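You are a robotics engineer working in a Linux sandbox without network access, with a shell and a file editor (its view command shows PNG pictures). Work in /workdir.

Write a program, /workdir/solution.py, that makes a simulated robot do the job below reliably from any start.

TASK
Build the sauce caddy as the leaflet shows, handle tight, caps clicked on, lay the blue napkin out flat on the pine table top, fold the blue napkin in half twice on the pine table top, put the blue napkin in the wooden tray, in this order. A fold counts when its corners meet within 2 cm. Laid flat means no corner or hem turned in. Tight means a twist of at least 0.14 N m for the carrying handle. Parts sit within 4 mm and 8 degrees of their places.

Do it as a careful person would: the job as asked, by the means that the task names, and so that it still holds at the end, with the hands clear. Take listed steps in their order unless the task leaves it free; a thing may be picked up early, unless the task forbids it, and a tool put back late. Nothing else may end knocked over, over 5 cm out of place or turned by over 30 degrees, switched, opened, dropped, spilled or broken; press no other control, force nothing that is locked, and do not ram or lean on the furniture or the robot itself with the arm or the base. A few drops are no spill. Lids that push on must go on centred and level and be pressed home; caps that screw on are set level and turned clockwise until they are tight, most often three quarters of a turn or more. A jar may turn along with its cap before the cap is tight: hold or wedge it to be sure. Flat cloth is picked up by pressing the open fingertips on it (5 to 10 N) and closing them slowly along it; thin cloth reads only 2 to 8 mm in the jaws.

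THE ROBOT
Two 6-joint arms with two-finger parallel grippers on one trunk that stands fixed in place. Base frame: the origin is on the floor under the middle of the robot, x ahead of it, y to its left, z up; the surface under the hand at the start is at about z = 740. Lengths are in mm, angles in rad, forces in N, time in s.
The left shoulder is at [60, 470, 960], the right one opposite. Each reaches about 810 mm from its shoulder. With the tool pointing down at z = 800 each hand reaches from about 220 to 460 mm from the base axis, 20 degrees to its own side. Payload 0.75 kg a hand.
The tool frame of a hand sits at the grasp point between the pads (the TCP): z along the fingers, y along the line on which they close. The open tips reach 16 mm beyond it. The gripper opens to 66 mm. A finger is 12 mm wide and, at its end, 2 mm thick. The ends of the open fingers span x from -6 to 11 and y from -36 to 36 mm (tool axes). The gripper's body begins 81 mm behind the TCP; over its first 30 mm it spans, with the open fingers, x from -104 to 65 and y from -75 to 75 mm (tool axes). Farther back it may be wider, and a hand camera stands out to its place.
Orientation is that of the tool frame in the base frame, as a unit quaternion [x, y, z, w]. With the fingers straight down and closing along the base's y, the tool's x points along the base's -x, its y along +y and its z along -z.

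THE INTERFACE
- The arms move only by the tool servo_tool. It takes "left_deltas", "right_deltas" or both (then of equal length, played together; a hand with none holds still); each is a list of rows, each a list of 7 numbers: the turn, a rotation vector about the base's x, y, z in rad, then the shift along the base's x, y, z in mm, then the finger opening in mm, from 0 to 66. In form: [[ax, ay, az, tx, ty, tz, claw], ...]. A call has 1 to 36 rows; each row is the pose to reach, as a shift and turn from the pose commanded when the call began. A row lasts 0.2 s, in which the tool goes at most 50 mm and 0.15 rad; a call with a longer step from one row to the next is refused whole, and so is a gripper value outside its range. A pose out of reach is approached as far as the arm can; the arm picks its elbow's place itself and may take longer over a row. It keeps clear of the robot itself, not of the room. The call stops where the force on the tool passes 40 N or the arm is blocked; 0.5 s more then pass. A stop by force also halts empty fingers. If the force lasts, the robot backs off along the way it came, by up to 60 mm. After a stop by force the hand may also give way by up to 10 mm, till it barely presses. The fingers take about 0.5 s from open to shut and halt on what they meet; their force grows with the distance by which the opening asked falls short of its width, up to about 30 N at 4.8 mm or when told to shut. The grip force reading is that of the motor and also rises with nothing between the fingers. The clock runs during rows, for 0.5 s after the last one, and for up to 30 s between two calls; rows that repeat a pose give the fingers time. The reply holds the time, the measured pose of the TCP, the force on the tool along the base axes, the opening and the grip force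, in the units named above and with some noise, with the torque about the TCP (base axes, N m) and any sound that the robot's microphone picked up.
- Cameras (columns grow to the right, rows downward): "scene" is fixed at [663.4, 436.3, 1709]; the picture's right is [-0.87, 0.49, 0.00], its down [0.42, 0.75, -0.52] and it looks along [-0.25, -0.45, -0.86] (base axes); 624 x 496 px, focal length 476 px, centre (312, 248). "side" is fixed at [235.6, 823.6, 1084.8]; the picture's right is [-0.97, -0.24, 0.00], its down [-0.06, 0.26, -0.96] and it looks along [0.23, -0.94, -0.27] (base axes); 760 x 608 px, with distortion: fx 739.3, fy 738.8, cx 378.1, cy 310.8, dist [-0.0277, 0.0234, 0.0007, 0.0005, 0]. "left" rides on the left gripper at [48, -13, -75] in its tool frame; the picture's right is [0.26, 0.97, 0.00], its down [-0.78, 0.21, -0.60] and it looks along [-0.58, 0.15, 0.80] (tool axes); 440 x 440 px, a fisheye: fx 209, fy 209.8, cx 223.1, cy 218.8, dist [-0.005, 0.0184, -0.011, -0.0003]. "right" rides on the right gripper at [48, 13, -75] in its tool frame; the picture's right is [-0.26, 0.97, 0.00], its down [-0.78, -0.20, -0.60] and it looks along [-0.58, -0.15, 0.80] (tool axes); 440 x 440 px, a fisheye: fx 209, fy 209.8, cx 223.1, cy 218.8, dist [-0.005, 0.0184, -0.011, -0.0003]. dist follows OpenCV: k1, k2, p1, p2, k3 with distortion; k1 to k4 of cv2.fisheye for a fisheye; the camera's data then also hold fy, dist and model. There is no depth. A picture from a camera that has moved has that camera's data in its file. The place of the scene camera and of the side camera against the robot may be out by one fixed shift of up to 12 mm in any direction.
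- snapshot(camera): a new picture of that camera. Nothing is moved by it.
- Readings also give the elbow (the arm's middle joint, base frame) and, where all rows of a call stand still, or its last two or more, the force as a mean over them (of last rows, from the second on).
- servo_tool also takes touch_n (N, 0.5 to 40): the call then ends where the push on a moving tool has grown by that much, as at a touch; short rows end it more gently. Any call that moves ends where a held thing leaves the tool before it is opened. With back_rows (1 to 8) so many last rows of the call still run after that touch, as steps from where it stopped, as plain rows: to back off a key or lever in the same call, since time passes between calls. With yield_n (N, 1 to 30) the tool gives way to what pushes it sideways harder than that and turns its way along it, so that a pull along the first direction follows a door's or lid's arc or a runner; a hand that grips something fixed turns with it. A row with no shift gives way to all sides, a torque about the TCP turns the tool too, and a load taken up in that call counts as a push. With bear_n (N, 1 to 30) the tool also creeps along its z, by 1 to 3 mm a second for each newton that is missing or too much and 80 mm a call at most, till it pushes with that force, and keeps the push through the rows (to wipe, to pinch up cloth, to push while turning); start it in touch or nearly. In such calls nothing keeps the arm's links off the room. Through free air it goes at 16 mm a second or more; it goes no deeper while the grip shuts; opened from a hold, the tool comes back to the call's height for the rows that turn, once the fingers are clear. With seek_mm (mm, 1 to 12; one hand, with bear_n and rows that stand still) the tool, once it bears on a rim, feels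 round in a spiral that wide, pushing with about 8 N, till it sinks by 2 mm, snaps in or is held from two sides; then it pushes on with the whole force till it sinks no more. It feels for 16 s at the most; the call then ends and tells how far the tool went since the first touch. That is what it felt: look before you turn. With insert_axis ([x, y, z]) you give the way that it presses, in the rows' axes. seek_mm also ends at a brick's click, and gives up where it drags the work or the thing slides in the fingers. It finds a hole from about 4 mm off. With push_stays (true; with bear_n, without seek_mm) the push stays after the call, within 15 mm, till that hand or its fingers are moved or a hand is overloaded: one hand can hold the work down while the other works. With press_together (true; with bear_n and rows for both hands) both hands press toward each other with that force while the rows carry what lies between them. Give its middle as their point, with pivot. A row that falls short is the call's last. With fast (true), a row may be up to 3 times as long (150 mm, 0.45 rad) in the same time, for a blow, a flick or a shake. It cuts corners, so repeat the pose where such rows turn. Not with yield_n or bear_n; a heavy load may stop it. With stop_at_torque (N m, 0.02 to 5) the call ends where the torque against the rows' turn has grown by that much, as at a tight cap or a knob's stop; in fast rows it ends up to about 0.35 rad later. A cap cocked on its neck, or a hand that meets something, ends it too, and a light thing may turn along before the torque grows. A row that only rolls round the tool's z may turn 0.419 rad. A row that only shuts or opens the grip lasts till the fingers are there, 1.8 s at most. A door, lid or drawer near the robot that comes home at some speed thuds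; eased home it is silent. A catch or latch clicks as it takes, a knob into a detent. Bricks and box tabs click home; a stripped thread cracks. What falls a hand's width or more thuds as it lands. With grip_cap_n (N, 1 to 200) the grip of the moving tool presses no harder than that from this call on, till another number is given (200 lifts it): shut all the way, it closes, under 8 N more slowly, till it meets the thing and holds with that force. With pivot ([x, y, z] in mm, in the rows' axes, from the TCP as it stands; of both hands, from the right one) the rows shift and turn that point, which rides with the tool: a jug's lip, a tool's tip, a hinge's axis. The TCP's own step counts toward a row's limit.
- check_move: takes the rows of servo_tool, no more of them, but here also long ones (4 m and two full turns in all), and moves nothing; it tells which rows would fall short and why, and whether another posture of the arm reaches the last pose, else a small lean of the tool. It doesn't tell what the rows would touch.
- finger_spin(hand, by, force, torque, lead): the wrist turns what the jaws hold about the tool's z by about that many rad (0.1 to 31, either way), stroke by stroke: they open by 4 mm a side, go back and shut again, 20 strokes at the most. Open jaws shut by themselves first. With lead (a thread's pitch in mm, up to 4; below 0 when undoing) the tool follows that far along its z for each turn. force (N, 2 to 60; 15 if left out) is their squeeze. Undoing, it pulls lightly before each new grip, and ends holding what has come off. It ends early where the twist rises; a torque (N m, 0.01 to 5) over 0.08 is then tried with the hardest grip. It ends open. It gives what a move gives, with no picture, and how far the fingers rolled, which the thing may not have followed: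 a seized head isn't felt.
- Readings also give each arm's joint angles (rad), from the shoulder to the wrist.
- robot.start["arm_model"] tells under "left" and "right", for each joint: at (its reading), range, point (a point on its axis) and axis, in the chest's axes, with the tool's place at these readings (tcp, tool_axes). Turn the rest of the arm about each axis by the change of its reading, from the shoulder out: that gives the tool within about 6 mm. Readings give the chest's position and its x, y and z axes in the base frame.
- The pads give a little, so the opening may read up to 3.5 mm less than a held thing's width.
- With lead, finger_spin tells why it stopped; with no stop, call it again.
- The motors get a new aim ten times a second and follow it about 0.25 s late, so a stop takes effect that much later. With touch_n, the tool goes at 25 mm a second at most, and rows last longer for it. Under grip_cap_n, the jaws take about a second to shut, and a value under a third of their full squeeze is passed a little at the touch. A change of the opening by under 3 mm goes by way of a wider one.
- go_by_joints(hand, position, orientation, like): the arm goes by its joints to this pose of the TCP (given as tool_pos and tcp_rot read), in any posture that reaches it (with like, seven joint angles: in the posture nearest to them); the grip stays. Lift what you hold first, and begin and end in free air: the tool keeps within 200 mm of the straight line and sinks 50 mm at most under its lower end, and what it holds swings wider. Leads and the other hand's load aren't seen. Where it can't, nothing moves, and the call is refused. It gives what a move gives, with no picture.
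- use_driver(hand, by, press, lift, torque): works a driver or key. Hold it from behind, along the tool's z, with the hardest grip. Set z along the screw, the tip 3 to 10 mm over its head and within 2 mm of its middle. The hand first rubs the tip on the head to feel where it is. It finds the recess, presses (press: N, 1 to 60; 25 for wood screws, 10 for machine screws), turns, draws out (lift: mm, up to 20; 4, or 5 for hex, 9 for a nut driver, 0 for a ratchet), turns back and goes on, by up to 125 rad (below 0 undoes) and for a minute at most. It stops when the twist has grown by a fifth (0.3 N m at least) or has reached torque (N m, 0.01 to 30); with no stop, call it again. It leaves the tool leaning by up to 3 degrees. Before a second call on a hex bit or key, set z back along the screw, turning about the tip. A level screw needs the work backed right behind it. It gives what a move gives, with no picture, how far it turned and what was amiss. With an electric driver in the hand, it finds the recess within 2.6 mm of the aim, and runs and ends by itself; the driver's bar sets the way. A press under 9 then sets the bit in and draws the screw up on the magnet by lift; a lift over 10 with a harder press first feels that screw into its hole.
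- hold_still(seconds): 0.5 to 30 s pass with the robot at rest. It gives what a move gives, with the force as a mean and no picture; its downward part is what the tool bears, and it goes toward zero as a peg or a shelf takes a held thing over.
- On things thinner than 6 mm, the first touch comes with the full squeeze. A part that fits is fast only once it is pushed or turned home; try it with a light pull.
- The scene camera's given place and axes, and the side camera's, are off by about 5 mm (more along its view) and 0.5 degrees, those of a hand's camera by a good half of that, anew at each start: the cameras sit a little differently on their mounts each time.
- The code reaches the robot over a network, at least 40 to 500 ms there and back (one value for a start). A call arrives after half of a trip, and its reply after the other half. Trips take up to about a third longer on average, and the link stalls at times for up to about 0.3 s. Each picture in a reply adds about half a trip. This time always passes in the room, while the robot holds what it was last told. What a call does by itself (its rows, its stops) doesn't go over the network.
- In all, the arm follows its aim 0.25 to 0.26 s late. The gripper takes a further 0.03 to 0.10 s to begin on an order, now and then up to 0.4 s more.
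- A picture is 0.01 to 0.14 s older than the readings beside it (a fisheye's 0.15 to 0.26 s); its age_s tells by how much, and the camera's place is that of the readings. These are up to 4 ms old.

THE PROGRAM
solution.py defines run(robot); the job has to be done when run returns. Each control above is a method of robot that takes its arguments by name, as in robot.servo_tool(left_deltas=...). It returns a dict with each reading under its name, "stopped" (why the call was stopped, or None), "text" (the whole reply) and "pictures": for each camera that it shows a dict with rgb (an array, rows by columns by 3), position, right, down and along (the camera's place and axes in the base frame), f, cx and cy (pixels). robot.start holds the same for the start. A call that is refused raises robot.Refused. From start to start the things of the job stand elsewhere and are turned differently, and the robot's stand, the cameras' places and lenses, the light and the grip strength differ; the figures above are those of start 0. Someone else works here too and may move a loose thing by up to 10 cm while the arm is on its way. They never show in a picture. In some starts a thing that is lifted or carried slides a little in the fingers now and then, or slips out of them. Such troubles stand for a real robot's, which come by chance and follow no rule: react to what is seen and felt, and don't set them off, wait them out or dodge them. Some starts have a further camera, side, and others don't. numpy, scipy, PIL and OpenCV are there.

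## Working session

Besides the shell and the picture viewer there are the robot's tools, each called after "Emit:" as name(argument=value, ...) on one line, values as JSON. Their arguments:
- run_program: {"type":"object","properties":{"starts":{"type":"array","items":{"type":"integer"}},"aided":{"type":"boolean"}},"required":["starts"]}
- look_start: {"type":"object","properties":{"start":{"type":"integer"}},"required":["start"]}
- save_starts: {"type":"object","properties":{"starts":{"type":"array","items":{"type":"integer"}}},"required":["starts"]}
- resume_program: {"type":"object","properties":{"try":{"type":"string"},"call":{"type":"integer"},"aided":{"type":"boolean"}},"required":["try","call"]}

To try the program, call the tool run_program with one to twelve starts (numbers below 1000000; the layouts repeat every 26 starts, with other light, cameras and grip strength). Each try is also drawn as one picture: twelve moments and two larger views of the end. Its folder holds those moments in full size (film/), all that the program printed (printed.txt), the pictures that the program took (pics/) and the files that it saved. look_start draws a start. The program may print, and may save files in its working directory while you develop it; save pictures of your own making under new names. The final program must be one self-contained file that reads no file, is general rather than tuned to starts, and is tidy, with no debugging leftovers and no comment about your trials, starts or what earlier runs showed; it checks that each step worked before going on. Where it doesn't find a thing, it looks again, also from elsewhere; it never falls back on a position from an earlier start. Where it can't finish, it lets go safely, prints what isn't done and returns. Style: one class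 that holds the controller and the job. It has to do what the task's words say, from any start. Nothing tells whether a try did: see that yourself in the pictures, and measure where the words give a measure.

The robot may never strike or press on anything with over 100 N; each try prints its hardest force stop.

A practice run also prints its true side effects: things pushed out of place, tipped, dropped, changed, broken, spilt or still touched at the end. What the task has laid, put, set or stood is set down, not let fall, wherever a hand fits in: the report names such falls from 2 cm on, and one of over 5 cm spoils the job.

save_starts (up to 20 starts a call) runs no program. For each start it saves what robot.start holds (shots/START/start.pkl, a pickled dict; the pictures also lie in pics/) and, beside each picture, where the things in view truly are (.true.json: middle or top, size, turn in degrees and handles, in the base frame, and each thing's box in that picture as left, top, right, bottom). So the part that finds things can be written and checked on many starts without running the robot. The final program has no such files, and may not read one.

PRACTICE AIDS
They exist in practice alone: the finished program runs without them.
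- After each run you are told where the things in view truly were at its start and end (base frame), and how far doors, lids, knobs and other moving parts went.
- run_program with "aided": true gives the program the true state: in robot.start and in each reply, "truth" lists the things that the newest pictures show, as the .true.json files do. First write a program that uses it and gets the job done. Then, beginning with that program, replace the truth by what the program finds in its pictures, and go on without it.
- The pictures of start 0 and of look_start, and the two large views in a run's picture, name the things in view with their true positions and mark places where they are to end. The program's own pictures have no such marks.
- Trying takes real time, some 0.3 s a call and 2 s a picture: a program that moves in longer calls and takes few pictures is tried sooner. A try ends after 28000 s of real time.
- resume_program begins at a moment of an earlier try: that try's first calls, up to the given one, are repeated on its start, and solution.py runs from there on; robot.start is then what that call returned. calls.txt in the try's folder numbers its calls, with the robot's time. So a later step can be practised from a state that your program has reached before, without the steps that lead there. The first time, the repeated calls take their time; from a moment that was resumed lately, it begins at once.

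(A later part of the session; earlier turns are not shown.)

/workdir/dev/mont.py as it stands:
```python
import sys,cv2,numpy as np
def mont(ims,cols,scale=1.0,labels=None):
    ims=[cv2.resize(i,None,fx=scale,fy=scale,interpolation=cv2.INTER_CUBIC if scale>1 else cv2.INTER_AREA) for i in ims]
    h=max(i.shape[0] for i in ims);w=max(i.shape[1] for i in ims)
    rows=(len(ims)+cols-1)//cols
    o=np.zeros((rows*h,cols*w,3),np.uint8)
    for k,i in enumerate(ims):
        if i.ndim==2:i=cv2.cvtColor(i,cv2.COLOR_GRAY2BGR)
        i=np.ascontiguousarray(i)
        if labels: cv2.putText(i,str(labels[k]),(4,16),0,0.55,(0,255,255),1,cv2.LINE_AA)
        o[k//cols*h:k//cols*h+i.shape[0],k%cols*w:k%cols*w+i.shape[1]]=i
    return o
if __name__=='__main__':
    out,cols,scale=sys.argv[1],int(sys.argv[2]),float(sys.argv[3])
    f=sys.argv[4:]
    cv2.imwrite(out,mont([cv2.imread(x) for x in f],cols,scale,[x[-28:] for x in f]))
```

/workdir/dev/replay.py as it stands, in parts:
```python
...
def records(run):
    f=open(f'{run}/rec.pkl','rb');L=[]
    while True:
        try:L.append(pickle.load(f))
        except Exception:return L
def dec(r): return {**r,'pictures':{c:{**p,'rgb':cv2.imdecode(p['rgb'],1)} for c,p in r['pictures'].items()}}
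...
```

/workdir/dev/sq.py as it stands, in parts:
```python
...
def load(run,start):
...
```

```bash
cd /workdir; sed -n 250,270p src/85_napkin.py; cat src/10_geometry.py; cd dev; cat f1.py; cat f2.py; cat hooks.py
```

```text
            before = self.span()
            self.stay([hand], 14, bear_n=force, insert_axis=[0, SIDE[hand], 0])
            if self.span() < before + 12 or not self.holds(HANDS):
                break
        self.hang('taut')

    def spread(self, sense):
        """Lets the cloth hang taut between both hands; lays it out toward the robot, or away at -1."""
        def ways(*stations):
            return {hand: [(np.array([x, self.bench[1] + SIDE[hand] * self.span() / 2, TABLE + z]), rot)
                           for x, z in stations] for hand, rot in rots.items()}

        rots = self.lift(HANDS, 120) and self.hang_out(self.bench)
        if not rots:
            return False
        self.tauten()
        depth = np.interp(self.span(), (180, 255, 380), (310, 280, 210))
        first, last = np.clip(self.bench[0] + sense * 230, 190, 640), self.bench[0] - sense * 126 + 6
        return (self.lead(ways((first, depth + 30)), rest=4)
                and self.lead(ways(*[(first + (last - first) * share, z)
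                                     for share, z in ((.03, depth + 12), (.26, depth - 35), (.92, 20), (1, 6))])))
"""Builds the sauce caddy, then spreads the napkin, folds it twice and lays it in the tray.

Lengths are in mm and angles in rad. A pose is a position and a rotation matrix in the base
frame. The arms and cameras are calibrated against the things on the table at the start, and
every thing is looked at again just before and after it is handled.
"""
from itertools import permutations, product
from types import SimpleNamespace as Record

import cv2
import numpy as np
from scipy.interpolate import CubicHermiteSpline
from scipy.ndimage import gaussian_filter1d, minimum_filter1d
from scipy.spatial import KDTree
from scipy.spatial.transform import Rotation

FAR, LEFT, UP = np.eye(3)
TABLE = 740.
GAMMA = 1.9

STEPS = ('build the sauce caddy', 'lay the napkin flat', 'fold it in half', 'fold it in half again',
         'put it in the tray')

# The robot.
HANDS = ('left', 'right')
SIDE = {'left': 1, 'right': -1}
OTHER = {'left': 'right', 'right': 'left'}
SHOULDER = {hand: np.array([60., 470. * SIDE[hand], 960.]) for hand in HANDS}
UPPER_ARM, CRANK, FOREARM, HAND_LENGTH = 305.94, 0.1974, 300., 199.7
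JOINT_LOW = np.array([-2.9, -1.7, 0.52, -2.9, -1.7, -2.9])
JOINT_HIGH = np.array([2.9, 1.205, 2.9, 2.9, 2.08, 2.9])
STAND = np.array([162., 860.])  # The x and z of the upper front edge of the robot's body, with its margin.
WRIST_STIFFNESS = 16.  # N m for each rad.
OPEN, HOVER = 66., 55.
FINGERTIP = np.array([3.7, 0., 16.])
TILTS = np.array([0, .15, .3, .45, .6, .7, .8, .9, 1., 1.2, 1.45, -.15, -.3, -.5])
# The inner and outer edge of the shut finger on the tool's +y side: (outward along y, tip, root).
FINGER_EDGES = [(-1, (-2.7, .15, 12), (-19.7, 5, -35)), (1, (9.35, 2.85, 12), (14.7, 14.65, -15))]
# The left hand's first views: its place, the spot it points at, its heading. The right mirrors it.
SURVEY = [(330, 540, 1090, 430, 440, -.3), (500, 600, 1040, 520, 420, -1.4),
          (540, 340, 1020, 530, 290, -2.2), (390, 380, 980, 400, 240, -.4),
          (320, 230, 1110, 450, 170, -.2), (400, 50, 1050, 500, -20, -.5),
          (410, 100, 990, 450, 190, 1.), (470, 310, 1010, 620, 300, 0.)]

# The things. Round ones are given by their outline, as (radius, height) from the foot up.
PROFILE = {
    'bottle': [(20.5, 0), (22.5, 2), (22.5, 72), (12, 83), (12, 93.5), (10.5, 95)],
    'cap': [(15.6, 0), (15.8, 14), (5, 15), (2.3, 32)],
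    'salt': [(20.5, 0), (22.5, 2), (22.5, 69), (17, 74.5), (8, 76)],
    'handle': [(12, 0), (12, 12), (6, 13), (6, 114), (10, 114), (15, 120), (15, 136), (10, 142)],
}
CYLINDERS = {'bottle': [(22.5, 0, 78), (12, 78, 95)], 'cap': [(16, 0, 14), (5, 14, 32)],
             'salt': [(22.5, 0, 76)], 'handle': [(12, 0, 12), (6, 12, 114), (15, 114, 142)]}
# Where each part is gripped: the height on it, that point's place in the tool frame, the width there.
GRASP = {'bottle': (90., (3, 0, 11), 24.), 'cap': (8., (3, 0, 11), 32.),
         'salt': (62., (3, 0, 9), 45.), 'handle': (128., (0, 0, 4), 30.)}
# The tilts at which fallen parts come to rest, and where they are gripped then.
FALLS = {'bottle': [1.571], 'cap': [1.571, 2.2], 'salt': [1.571], 'handle': [1.546]}
FALLEN_GRASP = {'bottle': (58., (3, 0, 6), 45.), 'cap': (8., (3, 0, 9), 32.),
                'salt': (56., (3, 0, 6), 45.), 'handle': (75., (3, 0, 7), 12.)}
CAP_TILTS = (-.6, .85)  # The tool's tilts at which it can set a cap on the table.
BOX = {'caddy': (68., 68., 28.), 'tray': (110., 110., 22.), 'table': (350., 700., 0.)}
WELL_OFFSET, WELL_RADIUS, WELL_FLOOR = 36., 23.4, 8.
CAP_SEAT = 84.
NAPKIN, FLAT, HALVED = 300., 289., 145.
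LEAFLET_HALF, LEAFLET_LEAN, LEAFLET_HEIGHT, LEAFLET_DEPTH = 210., 152., 265., 193.
SAUCES = ('green', 'yellow', 'red')
# The leaflet's plan, seen from above with the caddy's brass plate toward -y.
WELL_OF = {'red': (-1, 1), 'yellow': (1, 1), 'green': (-1, -1), 'white': (1, -1)}


# ---------------------------------------------------------------- geometry

def rot_x(angle):
    c, s = np.cos(angle), np.sin(angle)
    return np.array([[1., 0, 0], [0, c, -s], [0, s, c]])


def rot_y(angle):
    c, s = np.cos(angle), np.sin(angle)
    return np.array([[c, 0, s], [0, 1., 0], [-s, 0, c]])


def rot_z(angle):
    c, s = np.cos(angle), np.sin(angle)
    return np.array([[c, -s, 0], [s, c, 0], [0, 0, 1.]])


def turn(vector):
    return cv2.Rodrigues(np.array(vector, float))[0]


def turn_vector(rot):
    return Rotation.from_matrix(rot).as_rotvec()


def norm(v):
    return np.linalg.norm(v, axis=-1)


def unit(v):
    return v / (norm(v)[..., None] + 1e-9)


def bearing(v):
    return np.arctan2(v[1], v[0])


def wrap(angle, period=2 * np.pi):
    return (angle + period / 2) % period - period / 2


def least_turned(rot, former):
    """Of the four rotations in which a square looks the same, the nearest to the former one."""
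    return rot_z(wrap(bearing((rot @ former.T)[:, 0]), np.pi / 2)) @ former


def at_height(point, z):
    return np.array([point[0], point[1], z], float)


def compose(a, b):
    return a[0] + a[1] @ b[0], a[1] @ b[1]


def invert(pose):
    return -pose[0] @ pose[1], pose[1].T


def ring(radius, z, count):
    angle = np.arange(count) * 2 * np.pi / count
    return np.c_[radius * np.cos(angle), radius * np.sin(angle), np.full(count, float(z))]


def grid(centre, half_x, half_y, step):
    x, y = np.meshgrid(np.arange(-half_x, half_x + .1, step), np.arange(-half_y, half_y + .1, step))
    return np.c_[x.ravel(), y.ravel(), np.zeros(x.size)] + centre


def pointing(heading, tilt=0., spin=0.):
    """A tool that points down, tilted toward the heading, then spun about its own z."""
    return rot_z(heading) @ rot_y(np.pi - tilt) @ rot_z(spin)


def aimed(direction, heading):
    """A tool that points along the direction, with its camera looking toward the heading."""
    z = unit(direction)
    y = unit(np.cross(rot_z(heading)[:, 0], z))
    return np.c_[np.cross(y, z), y, z]


def arm_frames(hand, q):
    """Elbow, wrist and tool rotation at the joint angles q."""
    sign = -SIDE[hand]
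    upper = rot_z(sign * q[0]) @ rot_y(q[1] + CRANK)
    fore = upper @ rot_y(q[2] - CRANK)
    elbow = SHOULDER[hand] + upper[:, 2] * UPPER_ARM
    rot = fore @ rot_z(sign * q[3]) @ rot_y(q[4]) @ rot_z(sign * q[5])
    return elbow, elbow + fore[:, 2] * FOREARM, rot


def forward(hand, q):
    _, wrist, rot = arm_frames(hand, q)
    return wrist + rot[:, 2] * HAND_LENGTH, rot


def inverse(hand, pos, rot, roll=0.):
    """Joint angles for a pose, the forearm's nearest to roll; beyond reach, the stretched arm's."""
    sign = -SIDE[hand]
    wrist = pos - rot[:, 2] * HAND_LENGTH - SHOULDER[hand]
    span = norm(wrist)
    heading, pitch = bearing(wrist), np.arccos(wrist[2] / span)
    excess = UPPER_ARM ** 2 - FOREARM ** 2
    upper = pitch - np.arccos(min(1., (span ** 2 + excess) / (2 * UPPER_ARM * span)))
    fore = pitch + np.arccos(np.clip((span ** 2 - excess) / (2 * FOREARM * span), -1, 1))
    m = (rot_z(heading) @ rot_y(fore)).T @ rot
    bend = 1 if np.cos(sign * np.arctan2(m[1, 2], m[0, 2]) - roll) > 0 else -1
    return np.array([sign * heading, upper - CRANK, fore - upper + CRANK,
                     sign * bearing(bend * m[:, 2]), bend * np.arccos(np.clip(m[2, 2], -1, 1)),
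                     sign * np.arctan2(bend * m[2, 1], -bend * m[2, 0])])


def sag(q):
    """How far the joints give way under the arm's weight."""
    upper, fore = np.sin([q[1] + CRANK, q[1] + q[2]])
    return np.array([0, .019 * upper + .008 * fore, .007 * fore, 0, 0, 0])


def within_limits(q):
    return ((q > JOINT_LOW) & (q < JOINT_HIGH)).all(-1)


def between(a, b, count):
    """Evenly spaced poses after a, up to b."""
    swing = turn_vector(b[1] @ a[1].T)
    return [(a[0] + (b[0] - a[0]) * t, turn(swing * t) @ a[1])
            for t in np.arange(1, count + 1) / count]


"""fold 1 details, y mirrored so that + is inward; relative to the still corner"""
import sys,glob,re,numpy as np
f=lambda a:' '.join('(%s)'%','.join('%d'%x for x in p) for p in np.round(np.atleast_2d(a)))
for r in sys.argv[1:]:
 for d in sorted(glob.glob(f'/workdir/runs/{int(r):03d}_start*'),key=lambda d:int(d.split('start')[1])):
    step='';o=['','']
    for l in open(d+'/log.txt'):
        if m:=re.search(r'STEP (\w+)',l):
            step=m[1];ix=np.argsort(C[:,0]);near=sorted(ix[:2],key=lambda i:-C[i,1]);far=sorted(ix[2:],key=lambda i:-C[i,1]);V=C;o=['','']
        elif m:=re.search(r'^(\d+) .*(?:HANG|NAP) (\w+) (\[\[.*?\]\])',l):
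            C=np.array(eval(m[3]),float);t=re.search(r'tips \[(.*?)\] \[(.*?)\].* g (.*)',l)
            if step=='fold_across' and t:
                for k,s in enumerate((-1,1)):
                    T=np.array(t[k+1].split(),float);O=C[near[k]]*(1,1,0)+(0,0,740);M=(1,s,1)
                    if m[2]=='held':o[k]+=' bite'+f(((V[far[k]]-T)*(1,-s,1))[:2])
                    if m[2]=='down':o[k]+=' T'+f((T-O)*M)
                    if m[2] in('down','open','wiped','off','smoothed'):o[k]+=' '+m[2]+f((C[far[k]]-O)*M)
            if step=='fold_across' and m[2]=='view' and 'off' in o[0]:
                for k in(0,1):print(d[15:17],d[23:],'LR'[k],o[k],'z1',C[near[k],2]-740)
                o=['','']
"""fold 2 details: corners as [still low, still top, moved (was top), moved (was low)]"""
import sys,glob,re,numpy as np
f=lambda a:' '.join('(%s)'%','.join('%d'%x for x in p) for p in np.round(np.atleast_2d(a)))
for r in sys.argv[1:]:
 for d in sorted(glob.glob(f'/workdir/runs/{int(r):03d}_start*'),key=lambda d:int(d.split('start')[1])):
    step='';order=None
    for l in open(d+'/log.txt'):
        if m:=re.search(r'STEP (\w+)',l):
            step=m[1]
            if step=='fold_across':low=set(np.argsort(C[:,0])[:2])
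            if step=='fold_along':print('==',d[14:],l.split()[-1])
        elif m:=re.search(r'^(\d+) .*(?:HANG|NAP) (\w+) (\[\[.*?\]\])',l):
            C=np.array(eval(m[3]),float);t=re.search(r'tips \[(.*?)\] \[(.*?)\].* g (.*)',l)
            if step=='fold_along' and m[2]!='swivelled':
                if order is None:
                    ix=np.argsort(C[:,0]);order=sorted(ix[:2],key=lambda i:i not in low)+sorted(ix[2:],key=lambda i:i in low);O=C[order[0]]*(1,1,0)+(0,0,740)
                if m[2] in('view','shut','lying','up','down','open','wiped','off','brushed','mended') and (m[2]!='view' or norm>100):print('  ',m[2].ljust(5),f(C[order]-O),t and '| '+f(np.array([t[1].split(),t[2].split()],float)-O)+' g'+t[3] or '')
            norm=np.ptp(C[:,0])
        elif step=='fold_along' and (m:=re.search(r"(LANDED|SHUT) {'left': (\[.*?\])|(AIM left.*?)dip",l)):print('      ',m[3] or m[1]+m[2],end='\n' if m[1]=='SHUT' else '')
np.set_printoptions(precision=2,suppress=True,linewidth=200)
TNAME={'caddy':'sauce caddy','salt':'salt shaker','handle':'carrying handle','tray':'wooden tray','table':'pine table top','leaflet':'leaflet',**{f'{c} bottle':f'{c} squeeze bottle' for c in SAUCES},**{f'{c} cap':f'{c} nozzle cap' for c in SAUCES}}
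class DevJob(Job):
    logfile='log.txt'
    def __init__(s,robot):
        s.T={t['name']:t for t in robot.start.get('truth',[])};s.views=[]
        super().__init__(robot)
    def say(s,*a):
        with open(s.logfile,'a') as f: print('%d t%.0f'%(s.robot.n,s.reading['t']),*a,file=f)
    def dump(s):
        return {k:v for k,v in vars(s).items() if k not in('robot','reading','views','things','arms','logfile') and not callable(v)}|dict(
          things={n:{k:(v.name if k=='base' and v else v) for k,v in vars(t).items() if k not in('pose','unknowns')} for n,t in s.things.items()},
          arms={h:{k:(v.name if k=='load' and v else v) for k,v in vars(a).items()} for h,a in s.arms.items()})
    @classmethod
    def restore(c,robot,run,n):
        f=open(f'/workdir/runs/{run}/states.pkl','rb')
        while True:
            m,d=pickle.load(f)
            if m==n:break
        s=c.__new__(c);s.robot=robot;robot.n=n;s.reading=dict(robot.start);vars(s).update(d)
        s.things={k:Record(**{'fall':0.,**t}) for k,t in d['things'].items()};s.arms={h:Record(**a) for h,a in d['arms'].items()}
        for t in s.things.values():t.base=s.things.get(t.base)
        for a in s.arms.values():a.load=s.things.get(a.load)
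        return s
    def keep(s):
        if s.logfile=='log.txt':
            with open('states.pkl','ab') as f:pickle.dump((s.robot.n,s.dump()),f)
    def call(s,control,**k):
        s.keep()
        r=super().call(control,**k)
        s.T.update({t['name']:t for t in r.get('truth',[])})
        x=[l.replace('; the commanded pose is now the measured one','')[:150] for l in r['text'].split('\n') if l and not l.startswith(('left_','right_','chest','t:','stops so far','left joints','right joints'))]
        if control!='snapshot' and (x or r['stopped']): s.say('  <',control,{a:b for a,b in k.items() if 'deltas' not in a and a!='insert_axis'},'STOP' if r['stopped'] else '',x)
        return r
    def truth(s,name): return s.T.get(TNAME.get(name,name))
    def tr(s,name):
        t=s.truth(name)
        return t and '[T %s z%s tilt %s yaw %s]'%(t['centre'][:2],t['foot_top_z'],t.get('tilt'),t['yaw'])
    def measure(s,views,thing,*a,**k):
        p=thing.pos;r=super().measure(views,thing,*a,**k)
        if len(views)<6 and k.get('reaches')!=(12,7,4,2) and not(len(a)>2 and a[2][0]==5):s.say('  measure',thing.name,thing.pos.round(1),'d',(thing.pos-p).round(1),'axis',np.degrees(thing.rot[:2,2]).round(1),'share %.2f'%r,s.tr(thing.name) or '')
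        return r
    def settle(s,hand,pose,*a,**k):
        n=s.robot.n;r=super().settle(hand,pose,*a,**k);p,R=s.tool(hand)
        s.say('  settle',s.robot.n-n,(p-pose[0]).round(1),np.degrees(turn_vector(R@pose[1].T)).round(1));return r
    def press(s,hand,*a,**k):
        p=s.tool(hand)[0];r=super().press(hand,*a,**k);L=s.arms[hand].load
        s.say('  press',a,k,'moved',(s.tool(hand)[0]-p).round(1),'F',s.reading[hand+'_ft_force'],'gap',s.gap(hand),'load-seat',(L.pos-s.seat(L)[0]).round(1) if L is not None and L.base is not None else '');return r
def _short(x):
    if isinstance(x,Record):return getattr(x,'name','rec')
    if isinstance(x,np.ndarray):return str(x.round(1).tolist()) if x.size<13 and x.shape!=(3,3) else 'arr'
    if isinstance(x,(list,tuple)):return '('+','.join(map(_short,x[:6]))+')'
    if isinstance(x,dict):return '{'+','.join(f'{k}:{_short(v)}' for k,v in x.items())+'}'
    if isinstance(x,float):return '%.2f'%x
    return getattr(x,'__name__',str(x))
def _trace(name):
    import functools
    def f(s,*a,**k):
        s.say('>',name,_short(a));r=getattr(Job,name)(s,*a,**k)
        if r is not None:s.say('=',name,_short(r),'gaps',s.gap('left'),s.gap('right'))
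        return r
    if hasattr(Job,name):setattr(DevJob,name,functools.wraps(getattr(Job,name))(f))
for _n in open('/workdir/dev/traced.txt').read().split():_trace(_n)
def pairs(t):
    C=np.array(t['own_corners']);return [(f'{a}{b}',int(round(norm(C[a]-C[b])))) for a in range(4) for b in range(a) if norm(C[a]-C[b])<70]
def _draw(s,tag,vs,o,marks=()):
    t=s.truth('blue napkin');c=np.array([420.,0,TABLE+2]) if o is None else (o.min(0)+o.max(0))/2
    s.say('NAP',tag,*([np.array(t['own_corners']).astype(int).tolist(),'open',round(100*t.get('lies_open',0)),t.get('top_z'),pairs(t)] if t else []))
    P=grid(c,220,220,1).reshape(441,441,3).transpose(1,0,2)[::-1,::-1]
    acc=0;W=0
    for v in vs:
        px=project(v,P);w=(sample(v.free,px)*(sample(np.maximum(v.maps['cloth'],v.maps['bare']),px)+.01)*v.focal[0]/norm(P-v.pos)*abs(unit(P-v.pos)[...,2]))**8+1e-25
        acc=acc+w[...,None]*sample(v.smooth,px)/s.cameras[v.name].pine*(200,160,105);W=W+w[...,None]
    im=np.ascontiguousarray((255*np.clip(acc/W,0,1)**.8).astype(np.uint8)[...,::-1])
    uv=lambda p:(220-(np.asarray(p,float)-c)[...,1::-1])
    if o is not None:
        dots(im,uv(o[::4]),1,(0,255,255),4)
        K=corners_of(o);s.say('   area %.0f'%area(o)**.5,[(*k.pos[:2].astype(int).tolist(),int(np.degrees(k.angle)),int(k.blunt)) for k in K])
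        for k in K:dots(im,uv(k.pos),1,(0,160,0),20)
    if t:
        for i,p in enumerate(t['own_corners']):dots(im,uv(p),1,(0,0,255),14);cv2.putText(im,str(i),tuple((uv(p)+4).astype(int).tolist()),0,.45,(0,0,255))
    for m in marks:dots(im,uv(m),1,(255,255,255),24)
    cv2.putText(im,f'{s.robot.n} {tag} {c[:2].astype(int)}',(3,14),0,.5,(0,0,0))
    if s.logfile=='log.txt':cv2.imwrite('top_%04d.png'%s.robot.n,im)
    return im
DevJob.draw=_draw
def dots(im,uv,sc,col,r=7):
    for u in np.reshape(uv,(-1,2)):
        if np.abs(u).max()<2000:cv2.circle(im,tuple((((u+.5)*sc-.5)*8).astype(int).tolist()),r,col,-1,cv2.LINE_AA,3)
def _hang(s,tag):
    s.look('side' if 'side' in s.cameras else 'scene');t=s.truth('blue napkin')
    s.say('HANG',tag,*([np.array(t['own_corners']).astype(int).tolist(),pairs(t)] if t else []),'tips',s.fingertips('left').round(),s.fingertips('right').round(),'span %.1f'%norm(s.fingertips('left')-s.fingertips('right')),'Fy',s.reading['left_ft_force'][1],s.reading['right_ft_force'][1],'g',s.gap('left'),s.gap('right'))
DevJob.hang=_hang
def _hang2(s,tag):
    _hang(s,tag)
    if tag=='off':s.look('left');s.say('CLOSE',['left'])
DevJob.hang=_hang2
```

```bash
cd /workdir/dev; python3 f1.py 95; grep -H "VAR" ../runs/095_*/log.txt | sed 's/.*start//;s/\/log.txt.*VAR//' | tr '\n' ' '; grep -h "INSETS" ../runs/095_*/log.txt; cat fv.py; cat ../src/30_room.py
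```

```text
95 8 L  bite(2,25) T(44,21,14) down(39,22,18) open(41,17,22) wiped(23,15,13) off(16,11,9) z1 3.0
95 8 R  bite(19,8) T(5,8,11) down(-9,24,15) open(-3,26,25) wiped(-7,26,22) off(-13,25,24) z1 17.0
95 34 L  bite(18,19) T(39,22,42) down(36,18,48) open(48,6,13) wiped(48,6,13) off(52,6,11) z1 5.0
95 34 R  bite(23,23) T(42,26,33) down(42,28,33) open(44,17,33) wiped(37,17,36) off(37,15,35) z1 1.0
95 60 L  bite(20,32) T(35,24,12) down(27,14,26) open(33,14,25) wiped(33,14,25) off(31,24,12) z1 1.0
95 60 R  bite(34,29) T(35,39,13) down(35,40,14) open(54,48,23) wiped(72,19,3) off(76,19,3) z1 1.0
95 86 L  bite(17,19) T(31,31,21) down(22,33,28) open(23,19,18) wiped(18,17,12) off(5,7,6) z1 1.0
95 86 R  bite(14,23) T(31,20,17) down(28,21,19) open(24,15,25) wiped(10,9,15) off(3,-2,10) z1 2.0
95 138 L  bite(15,19) T(23,29,19) down(15,17,31) open(10,11,18) wiped(6,10,2) off(5,9,2) z1 1.0
95 138 R  bite(18,25) T(26,23,17) down(17,30,24) open(7,17,18) wiped(5,5,4) off(6,-6,5) z1 8.0
95 164 L  bite(23,36) T(40,32,12) down(35,20,20) open(28,8,18) wiped(21,8,6) off(10,4,2) z1 1.0
95 164 R  bite(30,28) T(34,29,12) down(30,28,16) open(38,14,18) wiped(31,7,15) off(15,-1,12) z1 13.0
95 190 L  bite(15,25) T(28,25,17) down(30,17,17) open(40,16,22) wiped(40,16,22) off(29,24,23) z1 9.0
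95 190 R  bite(20,24) T(21,24,18) down(21,23,18) open(34,35,31) wiped(77,15,16) off(81,8,14) z1 9.0
95 216 L  bite(31,21) T(21,41,13) down(22,37,14) open(30,38,24) wiped(18,36,17) off(4,35,17) z1 3.0
95 216 R  bite(14,41) T(39,24,13) down(39,23,15) open(59,16,21) wiped(67,-7,3) off(70,-6,3) z1 1.0
95 242 L  bite(22,24) T(38,27,41) down(36,24,43) open(58,9,3) wiped(58,9,3) off(58,9,3) z1 1.0
95 242 R  bite(16,23) T(36,18,35) down(27,17,46) open(45,-1,26) wiped(45,-1,26) off(45,-1,26) z1 12.0
95 268 L  bite(23,28) T(38,36,12) down(32,34,19) open(29,24,20) wiped(22,16,9) off(12,8,2) z1 1.0
95 268 R  bite(29,34) T(36,31,12) down(33,33,15) open(22,14,31) wiped(13,5,13) off(4,-3,8) z1 7.0
95 294 L  bite(18,20) T(28,27,16) down(21,28,24) open(24,23,20) wiped(15,17,10) off(15,17,10) z1 1.0
95 294 R  bite(18,24) T(29,18,20) down(28,19,21) open(19,7,31) wiped(8,1,8) off(8,1,8) z1 13.0
112 A 138 B 164 A 190 B 216 A 242 B 268 A 294 B 34 B 60 A 8 A 86 B 188 t396 INSETS [array([21., 30.]), array([28., 29.])] LEANS [0.88 0.88]
250 t503 INSETS [array([31., 30.]), array([14., 28.])] LEANS [0.88 0.88]
207 t417 INSETS [array([33., 38.]), array([33., 33.])] LEANS [0.88 0.88]
269 t519 INSETS [array([32., 30.]), array([15., 23.])] LEANS [0.84 0.76]
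249 t522 INSETS [array([24., 30.]), array([22., 29.])] LEANS [0.88 0.84]
337 t678 INSETS [array([30., 31.]), array([18., 27.])] LEANS [0.88 0.88]
207 t461 INSETS [array([26., 39.]), array([33., 33.])] LEANS [0.88 0.88]
294 t622 INSETS [array([32., 27.]), array([19., 21.])] LEANS [0.84 0.88]
201 t493 INSETS [array([21., 32.]), array([26., 28.])] LEANS [0.84 0.84]
266 t623 INSETS [array([27., 44.]), array([18., 27.])] LEANS [0.84 0.88]
178 t370 INSETS [array([33., 34.]), array([35., 35.])] LEANS [0.88 0.88]
240 t483 INSETS [array([29., 32.]), array([17., 22.])] LEANS [0.84 0.8 ]
192 t414 INSETS [array([25., 29.]), array([27., 29.])] LEANS [0.88 0.84]
247 t502 INSETS [array([33., 30.]), array([18., 25.])] LEANS [0.88 0.88]
193 t396 INSETS [array([23., 31.]), array([26., 29.])] LEANS [0.76 0.84]
279 t547 INSETS [array([24., 34.]), array([10., 27.])] LEANS [0.84 0.88]
187 t407 INSETS [array([31., 34.]), array([32., 36.])] LEANS [0.84 0.8 ]
275 t568 INSETS [array([28., 29.]), array([16., 24.])] LEANS [0.84 0.8 ]
282 t550 INSETS [array([31., 34.]), array([31., 35.])] LEANS [0.88 0.8 ]
375 t712 INSETS [array([25., 34.]), array([14., 27.])] LEANS [0.84 0.88]
193 t440 INSETS [array([24., 29.]), array([26., 28.])] LEANS [0.88 0.84]
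254 t560 INSETS [array([30., 32.]), array([16., 28.])] LEANS [0.88 0.88]
"""fv.py run size cols start:from:to ... : zoomed side/scene pictures at HANG moments"""
from replay import *
import re
ims=[];sz=int(sys.argv[2]);cols=int(sys.argv[3])
for a in sys.argv[4:]:
    s,lo,hi=(a.split(':')+[0,9999])[:3] if ':' not in a else a.split(':')
    d=f'/workdir/runs/{int(sys.argv[1]):03d}_start{s}';L=records(d);first=pickle.load(open(d+'/states.pkl','rb'))[0]
    for l in open(d+'/log.txt'):
        if (m:=re.search(r'^(\d+) .*HANG (\w+) (\[\[.*?\]\])',l)) and int(lo)<=int(m[1])<=int(hi) and m[2] not in os.environ.get('SKIP','').split():
            p=list(dec(L[int(m[1])-first][2])['pictures'].values())[0];C=np.array(eval(m[3]),float)
            c=(C.min(0)+C.max(0))/2;c[2]=min(max(c[2],760),1000);c[0]=max(c[0],335) if c[1]>-230 else c[0];v=c-p['position'];z=v@p['along']
            u=np.array([p['cx'],p['cy']])+p['f']*np.array([v@p['right'],v@p['down']])/z;k=sz/(float(os.environ.get('MM',330))*p['f']/z)
            im=cv2.warpAffine(p['rgb'][...,::-1],np.array([[k,0,sz/2-k*u[0]],[0,k,sz*.3-k*u[1]]]),(sz,int(sz*.6)),flags=cv2.INTER_CUBIC)
            cv2.putText(im,f'{s}:{m[1]} {m[2]}',(2,11),0,.4,(0,0,255));ims.append(im)
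ims+=[0*ims[0]]*(-len(ims)%cols)
cv2.imwrite('/workdir/v/a.png',np.vstack([np.hstack(ims[i:i+cols]) for i in range(0,len(ims),cols)]))
# ---------------------------------------------------------------- room to move

def hand_spheres(hand, gap):
    """Spheres (x, y, z, radius) that cover the gripper, in the tool frame."""
    spheres = [(-12, 0, -112, 34), (-75, 0, -116, 28), (-97, 0, -116, 28), (0, 0, -150, 42),
               (0, 0, -200, 45), (53, -13 * SIDE[hand], -84, 17), (20, 0, -92, 16)]
    spheres += [(x, y * half, -90, 19) for x, half in ((0, 62), (-22, 40)) for y in np.linspace(-1, 1, 7)]
    for z, y, radius, xs in ((12, 1, 4, (0, 7)), (0, 4.5, 5, (-3, 3, 8)), (-14, 8.5, 7, (-6, 8)),
                             (-29, 14, 11, (-9, 12)), (-48, 17, 13, (-13, 16)), (-66, 17, 13, (-14, 14))):
        spheres += [(x, side * (gap / 2 + y), z, radius) for x in xs for side in (-1, 1)]
    return np.array(spheres, float)


def thing_spheres(thing):
    if thing.kind == 'caddy':
        return np.c_[grid(UP * 22, 50, 50, 25), np.full(25, 22)]
    return np.array([(0, 0, z, radius) for radius, low, high in CYLINDERS[thing.kind]
                     for z in np.linspace(low + radius, max(low + radius, high - radius / 2), 4)])


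def block_distance(excess):
    return norm(np.maximum(excess, 0)) + np.minimum(excess.max(-1), 0)


def distance_to(thing, points):
    local = (points - thing.pos) @ thing.rot
    x, y, z = np.moveaxis(local, -1, 0)
    if thing.kind == 'table':
        return BOX['table'][0] - x
    if thing.kind == 'leaflet':
        face = (z * LEAFLET_LEAN - x * LEAFLET_HEIGHT) / np.hypot(LEAFLET_LEAN, LEAFLET_HEIGHT)
        depth = np.max([face, x - LEAFLET_DEPTH, z - LEAFLET_HEIGHT], 0)
        return block_distance(np.stack([depth, abs(y) - LEAFLET_HALF], -1)) - 8
    if thing.kind == 'tray':
        half, _, top = BOX['tray']
        return block_distance(np.stack([abs(np.maximum(abs(x), abs(y)) - half + 3) - 3, z - top], -1))
    if thing.kind == 'caddy':
        return block_distance(abs(local) - BOX['caddy'])
    return np.min([block_distance(np.stack([np.hypot(x, y) - radius, np.maximum(low - z, z - high)], -1))
                   for radius, low, high in CYLINDERS[thing.kind]], 0)


def room_among(things, points):
    """How far places on the table are from its edges and from the things."""
    return np.min([(BOX['table'] - abs(points - thing.pos))[..., :2].min(-1) - 10 if thing.kind == 'table'
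                   else distance_to(thing, points + UP * 10) for thing in things if thing.pos is not None], 0)


def hull_points(thing):
    if thing.kind in BOX:
        local = np.vstack([grid(UP * z, 1, 1, .5) for z in (0, 1)]) * BOX[thing.kind]
    else:
        local = np.vstack([ring(radius, z, 12) for radius, z in PROFILE[thing.kind]])
    return local @ thing.rot.T + thing.pos


def raised(pose, height):
    return pose[0] + UP * height, pose[1]


def heading_of(rot):
    return bearing(rot[:, 1]) - np.pi / 2


def leant(hand, point, rot, lean):
    """The rotation of a tool at a point, leant back toward its shoulder."""
    return turn(unit(np.cross(point - SHOULDER[hand], UP)) * lean) @ rot


def pinch_pose(point, rot):
    """The tool's pose with its fingertips on the table."""
    return at_height(point, TABLE + 5 * abs(rot[2, 0])) - rot @ FINGERTIP, rot


def grasp_of(thing):
    return (FALLEN_GRASP if thing.fall else GRASP)[thing.kind]


def grasp_on(thing, pose, heading, tilt):
    """The tool's pose for gripping a round thing that has this pose."""
    height, between_pads, _ = grasp_of(thing)
    rot = pointing(heading, tilt)
    return compose(pose, (UP * height - rot @ between_pads, rot))
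```

```bash
cd /workdir/dev; cat > hv.py <<'E'
"""hv.py run tag start ... : hand pictures right after a HANG moment"""
from replay import *
import re
rows=[]
for s in sys.argv[3:]:
    d=f'/workdir/runs/{int(sys.argv[1]):03d}_start{s}';L=records(d);first=pickle.load(open(d+'/states.pkl','rb'))[0]
    n=[int(l.split()[0]) for l in open(d+'/log.txt') if 'HANG '+sys.argv[2] in l][int(os.environ.get('K',0))]
    rows.append(np.hstack([cv2.resize(list(dec(L[n+k-first][2])['pictures'].values())[0]['rgb'][...,::-1],(400,400)) for k in (2,3)]))
rows+=[0*rows[0]]*(len(rows)%2)
cv2.imwrite('/workdir/v/a.png',np.vstack([np.hstack(rows[i:i+2]) for i in range(0,len(rows),2)]))
E
python3 hv.py 95 up 190 60 216 268 86 138; for s in 8 34 60 86 138 164 190 216 242 268 294; do echo == $s; awk '/STEP fold_across/{f=1} /STEP fold_along/{f=0} f' ../runs/095_start$s/log.txt | grep -E "NIP|HANG (held|up|down)|measure corner" | sed 's/axis.*share/share/' | cut -c1-230; done
```

```text
== 8
281 t550 NIP [(0.001, 50.0, True), (0.001, 50.0, True)]
282 t550 HANG held [[311, 79, 745], [391, -180, 754], [593, -115, 760], [539, 89, 757]] [] tips [540.  90. 754.] [ 586. -127.  757.] span 221.7 Fy -3.1 2.2 g 2.5 2.2
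284 t558 HANG up [[299, 76, 745], [393, -178, 754], [469, -127, 843], [433, 69, 838]] [] tips [437.  71. 834.] [ 480. -142.  841.] span 217.1 Fy -2.7 2.0 g 2.5 2.2
287 t558   measure corner [302.1  78.4 742. ] d [-2.9 -4.1  0. ] share 0.89 
287 t558   measure corner [ 371.3 -208.3  742. ] d [23.  -6.1  0. ] share 0.60 
291 t562   measure corner [301.3  79.3 742. ] d [-0.8  0.9  0. ] share 0.87 
291 t562   measure corner [ 375.2 -210.6  742. ] d [ 3.8 -2.3 -0. ] share 0.52 
294 t566 HANG down [[296, 76, 745], [390, -177, 749], [381, -153, 755], [335, 54, 758]] [('21', 26), ('30', 47)] tips [340.  55. 754.] [ 395. -169.  751.] span 229.9 Fy -1.2 -0.5 g 2.4 2.2
== 34
192 t396 NIP [(0.001, 39.0, True), (0.001, 39.0, True)]
193 t396 HANG held [[548, -117, 754], [291, -164, 741], [259, 120, 746], [521, 128, 750]] [] tips [524. 126. 742.] [ 547. -117.  758.] span 245.2 Fy -0.4 3.4 g 2.0 1.6
195 t403 HANG up [[427, -124, 846], [292, -164, 741], [255, 119, 745], [396, 113, 858]] [] tips [399. 111. 851.] [ 426. -125.  848.] span 237.3 Fy -3.4 2.8 g 2.0 1.6
198 t403   measure corner [256.4 121.9 742. ] d [ 1.3 -3.4 -0. ] share 0.75 
198 t403   measure corner [ 294.  -168.8  742. ] d [ 6.2 -7.2  0. ] share 0.74 
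202 t408   measure corner [255.4 121.8 742. ] d [-1.  -0.1 -0. ] share 0.64 
202 t408   measure corner [ 294.  -167.1  742. ] d [-0.   1.6  0. ] share 0.49 
205 t411 HANG down [[327, -135, 773], [285, -163, 741], [255, 119, 746], [291, 101, 788]] [('10', 60), ('32', 58)] tips [294.  97. 782.] [ 327. -137.  773.] span 237.0 Fy -1.4 0.5 g 2.0 1.6
== 60
186 t407 NIP [(0.001, 50.0, True), (0.001, 50.0, True)]
187 t407 HANG held [[539, -123, 757], [287, -172, 743], [258, 111, 741], [514, 109, 774]] [] tips [516. 107. 755.] [ 536. -123.  759.] span 231.0 Fy -3.7 4.4 g 1.8 1.9
189 t415 HANG up [[421, -134, 840], [284, -172, 741], [259, 111, 741], [390, 94, 862]] [] tips [395.  89. 845.] [ 420. -135.  841.] span 225.3 Fy -2.6 2.5 g 1.8 1.3
192 t415   measure corner [259.  115.1 742. ] d [ 6.7 14.4 -0. ] share 0.84 
192 t415   measure corner [ 286.1 -178.1  742. ] d [0.6 3.8 0. ] share 0.53 
196 t420   measure corner [259.5 117.1 742. ] d [ 0.5  2.  -0. ] share 0.63 
196 t420   measure corner [ 284.9 -170.1  742. ] d [-1.2  8.1  0. ] share 0.50 
199 t424 HANG down [[317, -131, 754], [282, -171, 742], [259, 111, 741], [286, 97, 766]] [('10', 54), ('32', 39)] tips [294.  87. 752.] [ 317. -132.  753.] span 220.5 Fy 0.2 -1.2 g 1.8 1.3
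== 86
192 t440 NIP [(0.001, 39.0, True), (0.001, 39.0, True)]
193 t440 HANG held [[535, -177, 755], [271, -176, 742], [288, 114, 741], [549, 72, 760]] [] tips [550.  74. 753.] [ 538. -177.  757.] span 250.7 Fy -1.6 3.3 g 2.0 2.0
195 t448 HANG up [[411, -164, 852], [275, -176, 742], [279, 114, 741], [415, 77, 859]] [] tips [423.  81. 852.] [ 412. -164.  852.] span 244.9 Fy -3.4 1.6 g 1.9 2.0
198 t448   measure corner [283.4 116.4 742. ] d [1.8 0.5 0. ] share 0.94 
198 t448   measure corner [ 279.1 -181.5  742. ] d [13.5 -4.4 -0. ] share 0.89 
202 t454   measure corner [282.  118.1 742. ] d [-1.4  1.7  0. ] share 0.90 
202 t454   measure corner [ 280.7 -182.4  742. ] d [ 1.7 -0.8 -0. ] share 0.81 
205 t460 HANG down [[305, -155, 759], [277, -176, 742], [275, 115, 741], [297, 82, 768]] [('10', 39), ('32', 48)] tips [306.  84. 761.] [ 308. -156.  757.] span 239.6 Fy 1.6 0.3 g 1.9 2.0
== 138
187 t396 NIP [(0.001, 39.0, True), (0.001, 39.0, True)]
188 t396 HANG held [[566, -147, 758], [303, -177, 752], [293, 113, 741], [552, 94, 770]] [] tips [558.  90. 753.] [ 561. -152.  756.] span 241.5 Fy -2.2 2.7 g 1.7 1.5
190 t404 HANG up [[435, -143, 852], [303, -177, 752], [292, 113, 741], [420, 91, 871]] [] tips [426.  85. 854.] [ 440. -150.  849.] span 235.1 Fy -2.6 2.4 g 1.2 1.5
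193 t404   measure corner [292.6 114.3 742. ] d [12.1  4.1 -0. ] share 0.94 
193 t404   measure corner [ 300.8 -181.1  742. ] d [ 1.9 -1.4  0. ] share 0.79 
197 t408   measure corner [293.1 116.6 742. ] d [ 0.5  2.2 -0. ] share 0.89 
197 t408   measure corner [ 302.  -181.4  742. ] d [ 1.2 -0.3  0. ] share 0.82 
200 t413 HANG down [[320, -146, 764], [303, -176, 753], [292, 113, 741], [307, 96, 771]] [('10', 36), ('32', 38)] tips [315.  84. 759.] [ 329. -153.  757.] span 237.0 Fy 1.1 -1.5 g 1.2 1.5
== 164
206 t417 NIP [(0.001, 50.0, True), (0.001, 50.0, True)]
207 t417 HANG held [[548, -129, 762], [303, -182, 751], [272, 106, 741], [522, 101, 763]] [] tips [529.  97. 750.] [ 550. -128.  759.] span 225.4 Fy -3.9 1.2 g 1.7 1.8
209 t424 HANG up [[435, -137, 848], [302, -181, 751], [271, 105, 741], [411, 95, 853]] [] tips [414.  86. 840.] [ 437. -136.  845.] span 223.1 Fy -3.6 1.8 g 1.8 1.8
212 t424   measure corner [274.9 105.9 742. ] d [ 4.  -0.7 -0. ] share 0.71 
212 t424   measure corner [ 304.4 -187.3  742. ] d [ 7.2 -6.9  0. ] share 0.85 
216 t429   measure corner [273.8 106.  742. ] d [-1.1  0.1 -0. ] share 0.66 
216 t429   measure corner [ 304.2 -188.   742. ] d [-0.2 -0.7  0. ] share 0.61 
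219 t433 HANG down [[331, -154, 756], [301, -182, 751], [271, 104, 741], [306, 84, 760]] [('10', 41), ('32', 45)] tips [311.  72. 752.] [ 335. -153.  752.] span 226.3 Fy 2.7 -1.0 g 1.8 1.8
== 190
248 t522 NIP [(0.001, 39.0, True), (0.001, 39.0, True)]
249 t522 HANG held [[544, -140, 744], [529, 109, 743], [270, 121, 755], [290, -162, 749]] [] tips [538. 101. 743.] [ 547. -138.  746.] span 239.3 Fy -3.7 3.5 g 1.5 1.3
251 t530 HANG up [[422, -136, 849], [413, 108, 847], [270, 120, 756], [290, -162, 749]] [] tips [411.  99. 845.] [ 420. -134.  851.] span 233.3 Fy -3.1 2.6 g 1.5 1.6
254 t530   measure corner [270.9 123.2 742. ] d [-0.3 -4.3  0. ] share 0.60 
254 t530   measure corner [ 288.1 -166.6  742. ] d [ 6.7 -5.4 -0. ] share 0.89 
258 t534   measure corner [270.7 121.9 742. ] d [-0.3 -1.3  0. ] share 0.58 
258 t534   measure corner [ 289.4 -167.6  742. ] d [ 1.4 -1.  -0. ] share 0.80 
261 t539 HANG down [[311, -139, 758], [299, 103, 757], [269, 120, 754], [290, -162, 749]] [('21', 35), ('30', 32)] tips [297.  95. 757.] [ 311. -138.  758.] span 233.8 Fy 0.2 -2.2 g 1.5 1.6
== 216
206 t461 NIP [(0.001, 50.0, True), (0.001, 50.0, True)]
207 t461 HANG held [[521, -132, 759], [576, 97, 742], [340, 181, 742], [267, -98, 741]] [] tips [581.  91. 745.] [ 522. -130.  760.] span 229.1 Fy -3.0 3.1 g 2.3 1.6
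209 t469 HANG up [[406, -109, 843], [456, 114, 837], [340, 181, 742], [266, -98, 741]] [] tips [453. 109. 835.] [ 405. -107.  843.] span 222.2 Fy -2.0 2.5 g 2.3 1.4
212 t469   measure corner [341.1 182.8 742. ] d [12.5 12.8 -0. ] share 0.79 
212 t469   measure corner [265.9 -99.4 742. ] d [ 8.9  6.9 -0. ] share 0.90 
216 t474   measure corner [338.1 185.7 742. ] d [-3.   2.8 -0. ] share 0.69 
216 t474   measure corner [ 268.3 -100.4  742. ] d [ 2.4 -1.   0. ] share 0.72 
219 t480 HANG down [[307, -75, 755], [357, 147, 754], [335, 184, 742], [268, -98, 741]] [('21', 45), ('30', 47)] tips [356. 143. 753.] [307. -74. 753.] span 222.1 Fy -0.8 0.9 g 2.3 1.4
== 242
200 t493 NIP [(0.001, 39.0, True), (0.001, 39.0, True)]
201 t493 HANG held [[534, -112, 764], [271, -122, 752], [264, 157, 741], [524, 132, 745]] [] tips [529. 129. 743.] [ 531. -116.  753.] span 244.7 Fy -1.2 4.0 g 2.2 1.6
203 t501 HANG up [[401, -103, 863], [272, -122, 751], [261, 157, 741], [402, 134, 849]] [] tips [403. 131. 847.] [ 407. -106.  852.] span 236.8 Fy -2.2 3.1 g 2.2 1.3
206 t501   measure corner [265.9 160.8 742. ] d [-1.  -5.2  0. ] share 0.75 
206 t501   measure corner [ 270.5 -128.8  742. ] d [ 6.9 -5.4  0. ] share 0.71 
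210 t508   measure corner [265.1 161.6 742. ] d [-0.8  0.8  0. ] share 0.56 
210 t508   measure corner [ 272.3 -129.9  742. ] d [ 1.8 -1.1 -0. ] share 0.68 
213 t513 HANG down [[299, -105, 786], [272, -122, 751], [261, 157, 741], [297, 133, 783]] [('10', 47), ('32', 60)] tips [299. 130. 781.] [ 308. -104.  775.] span 234.8 Fy -1.2 0.1 g 2.2 1.3
== 268
177 t370 NIP [(0.001, 50.0, True), (0.001, 50.0, True)]
178 t370 HANG held [[534, -115, 756], [276, -129, 748], [281, 157, 741], [532, 111, 766]] [] tips [534. 113. 758.] [ 534. -115.  758.] span 227.9 Fy -4.2 1.8 g 1.9 1.6
180 t378 HANG up [[419, -108, 840], [277, -128, 748], [275, 156, 741], [410, 112, 852]] [] tips [414. 114. 843.] [ 420. -109.  841.] span 223.1 Fy -2.8 1.9 g 1.9 1.5
183 t378   measure corner [276.2 156.8 742. ] d [ 6.6  8.4 -0. ] share 0.79 
183 t378   measure corner [ 277.4 -131.7  742. ] d [-3.8  8.6  0. ] share 0.66 
187 t383   measure corner [274.1 158.  742. ] d [-2.1  1.1  0. ] share 0.71 
187 t383   measure corner [ 277.5 -130.7  742. ] d [0. 1. 0.] share 0.73 
190 t387 HANG down [[312, -95, 755], [279, -128, 748], [271, 160, 741], [303, 126, 759]] [('10', 47), ('32', 50)] tips [309. 124. 752.] [315. -97. 752.] span 221.1 Fy 1.5 -1.2 g 1.9 1.5
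== 294
191 t414 NIP [(0.001, 39.0, True), (0.001, 39.0, True)]
192 t414 HANG held [[543, -150, 753], [287, -173, 753], [276, 109, 741], [535, 95, 758]] [] tips [535.  97. 751.] [ 544. -150.  757.] span 247.4 Fy -3.2 3.4 g 2.1 1.8
194 t422 HANG up [[419, -152, 849], [283, -172, 753], [276, 108, 741], [403, 78, 857]] [] tips [409.  82. 850.] [ 420. -152.  850.] span 234.0 Fy -4.0 1.9 g 2.1 1.8
197 t422   measure corner [279.8 107.5 742. ] d [12.5  9.5 -0. ] share 0.81 
197 t422   measure corner [ 280.3 -181.1  742. ] d [3.4 2.6 0. ] share 0.67 
201 t427   measure corner [280.2 108.4 742. ] d [ 0.4  0.8 -0. ] share 0.67 
201 t427   measure corner [ 280.  -181.2  742. ] d [-0.3 -0.1  0. ] share 0.56 
204 t432 HANG down [[308, -153, 761], [280, -172, 753], [277, 108, 741], [298, 80, 764]] [('10', 35), ('32', 42)] tips [305.  81. 756.] [ 309. -154.  760.] span 235.6 Fy 1.1 -0.2 g 2.1 1.8
```

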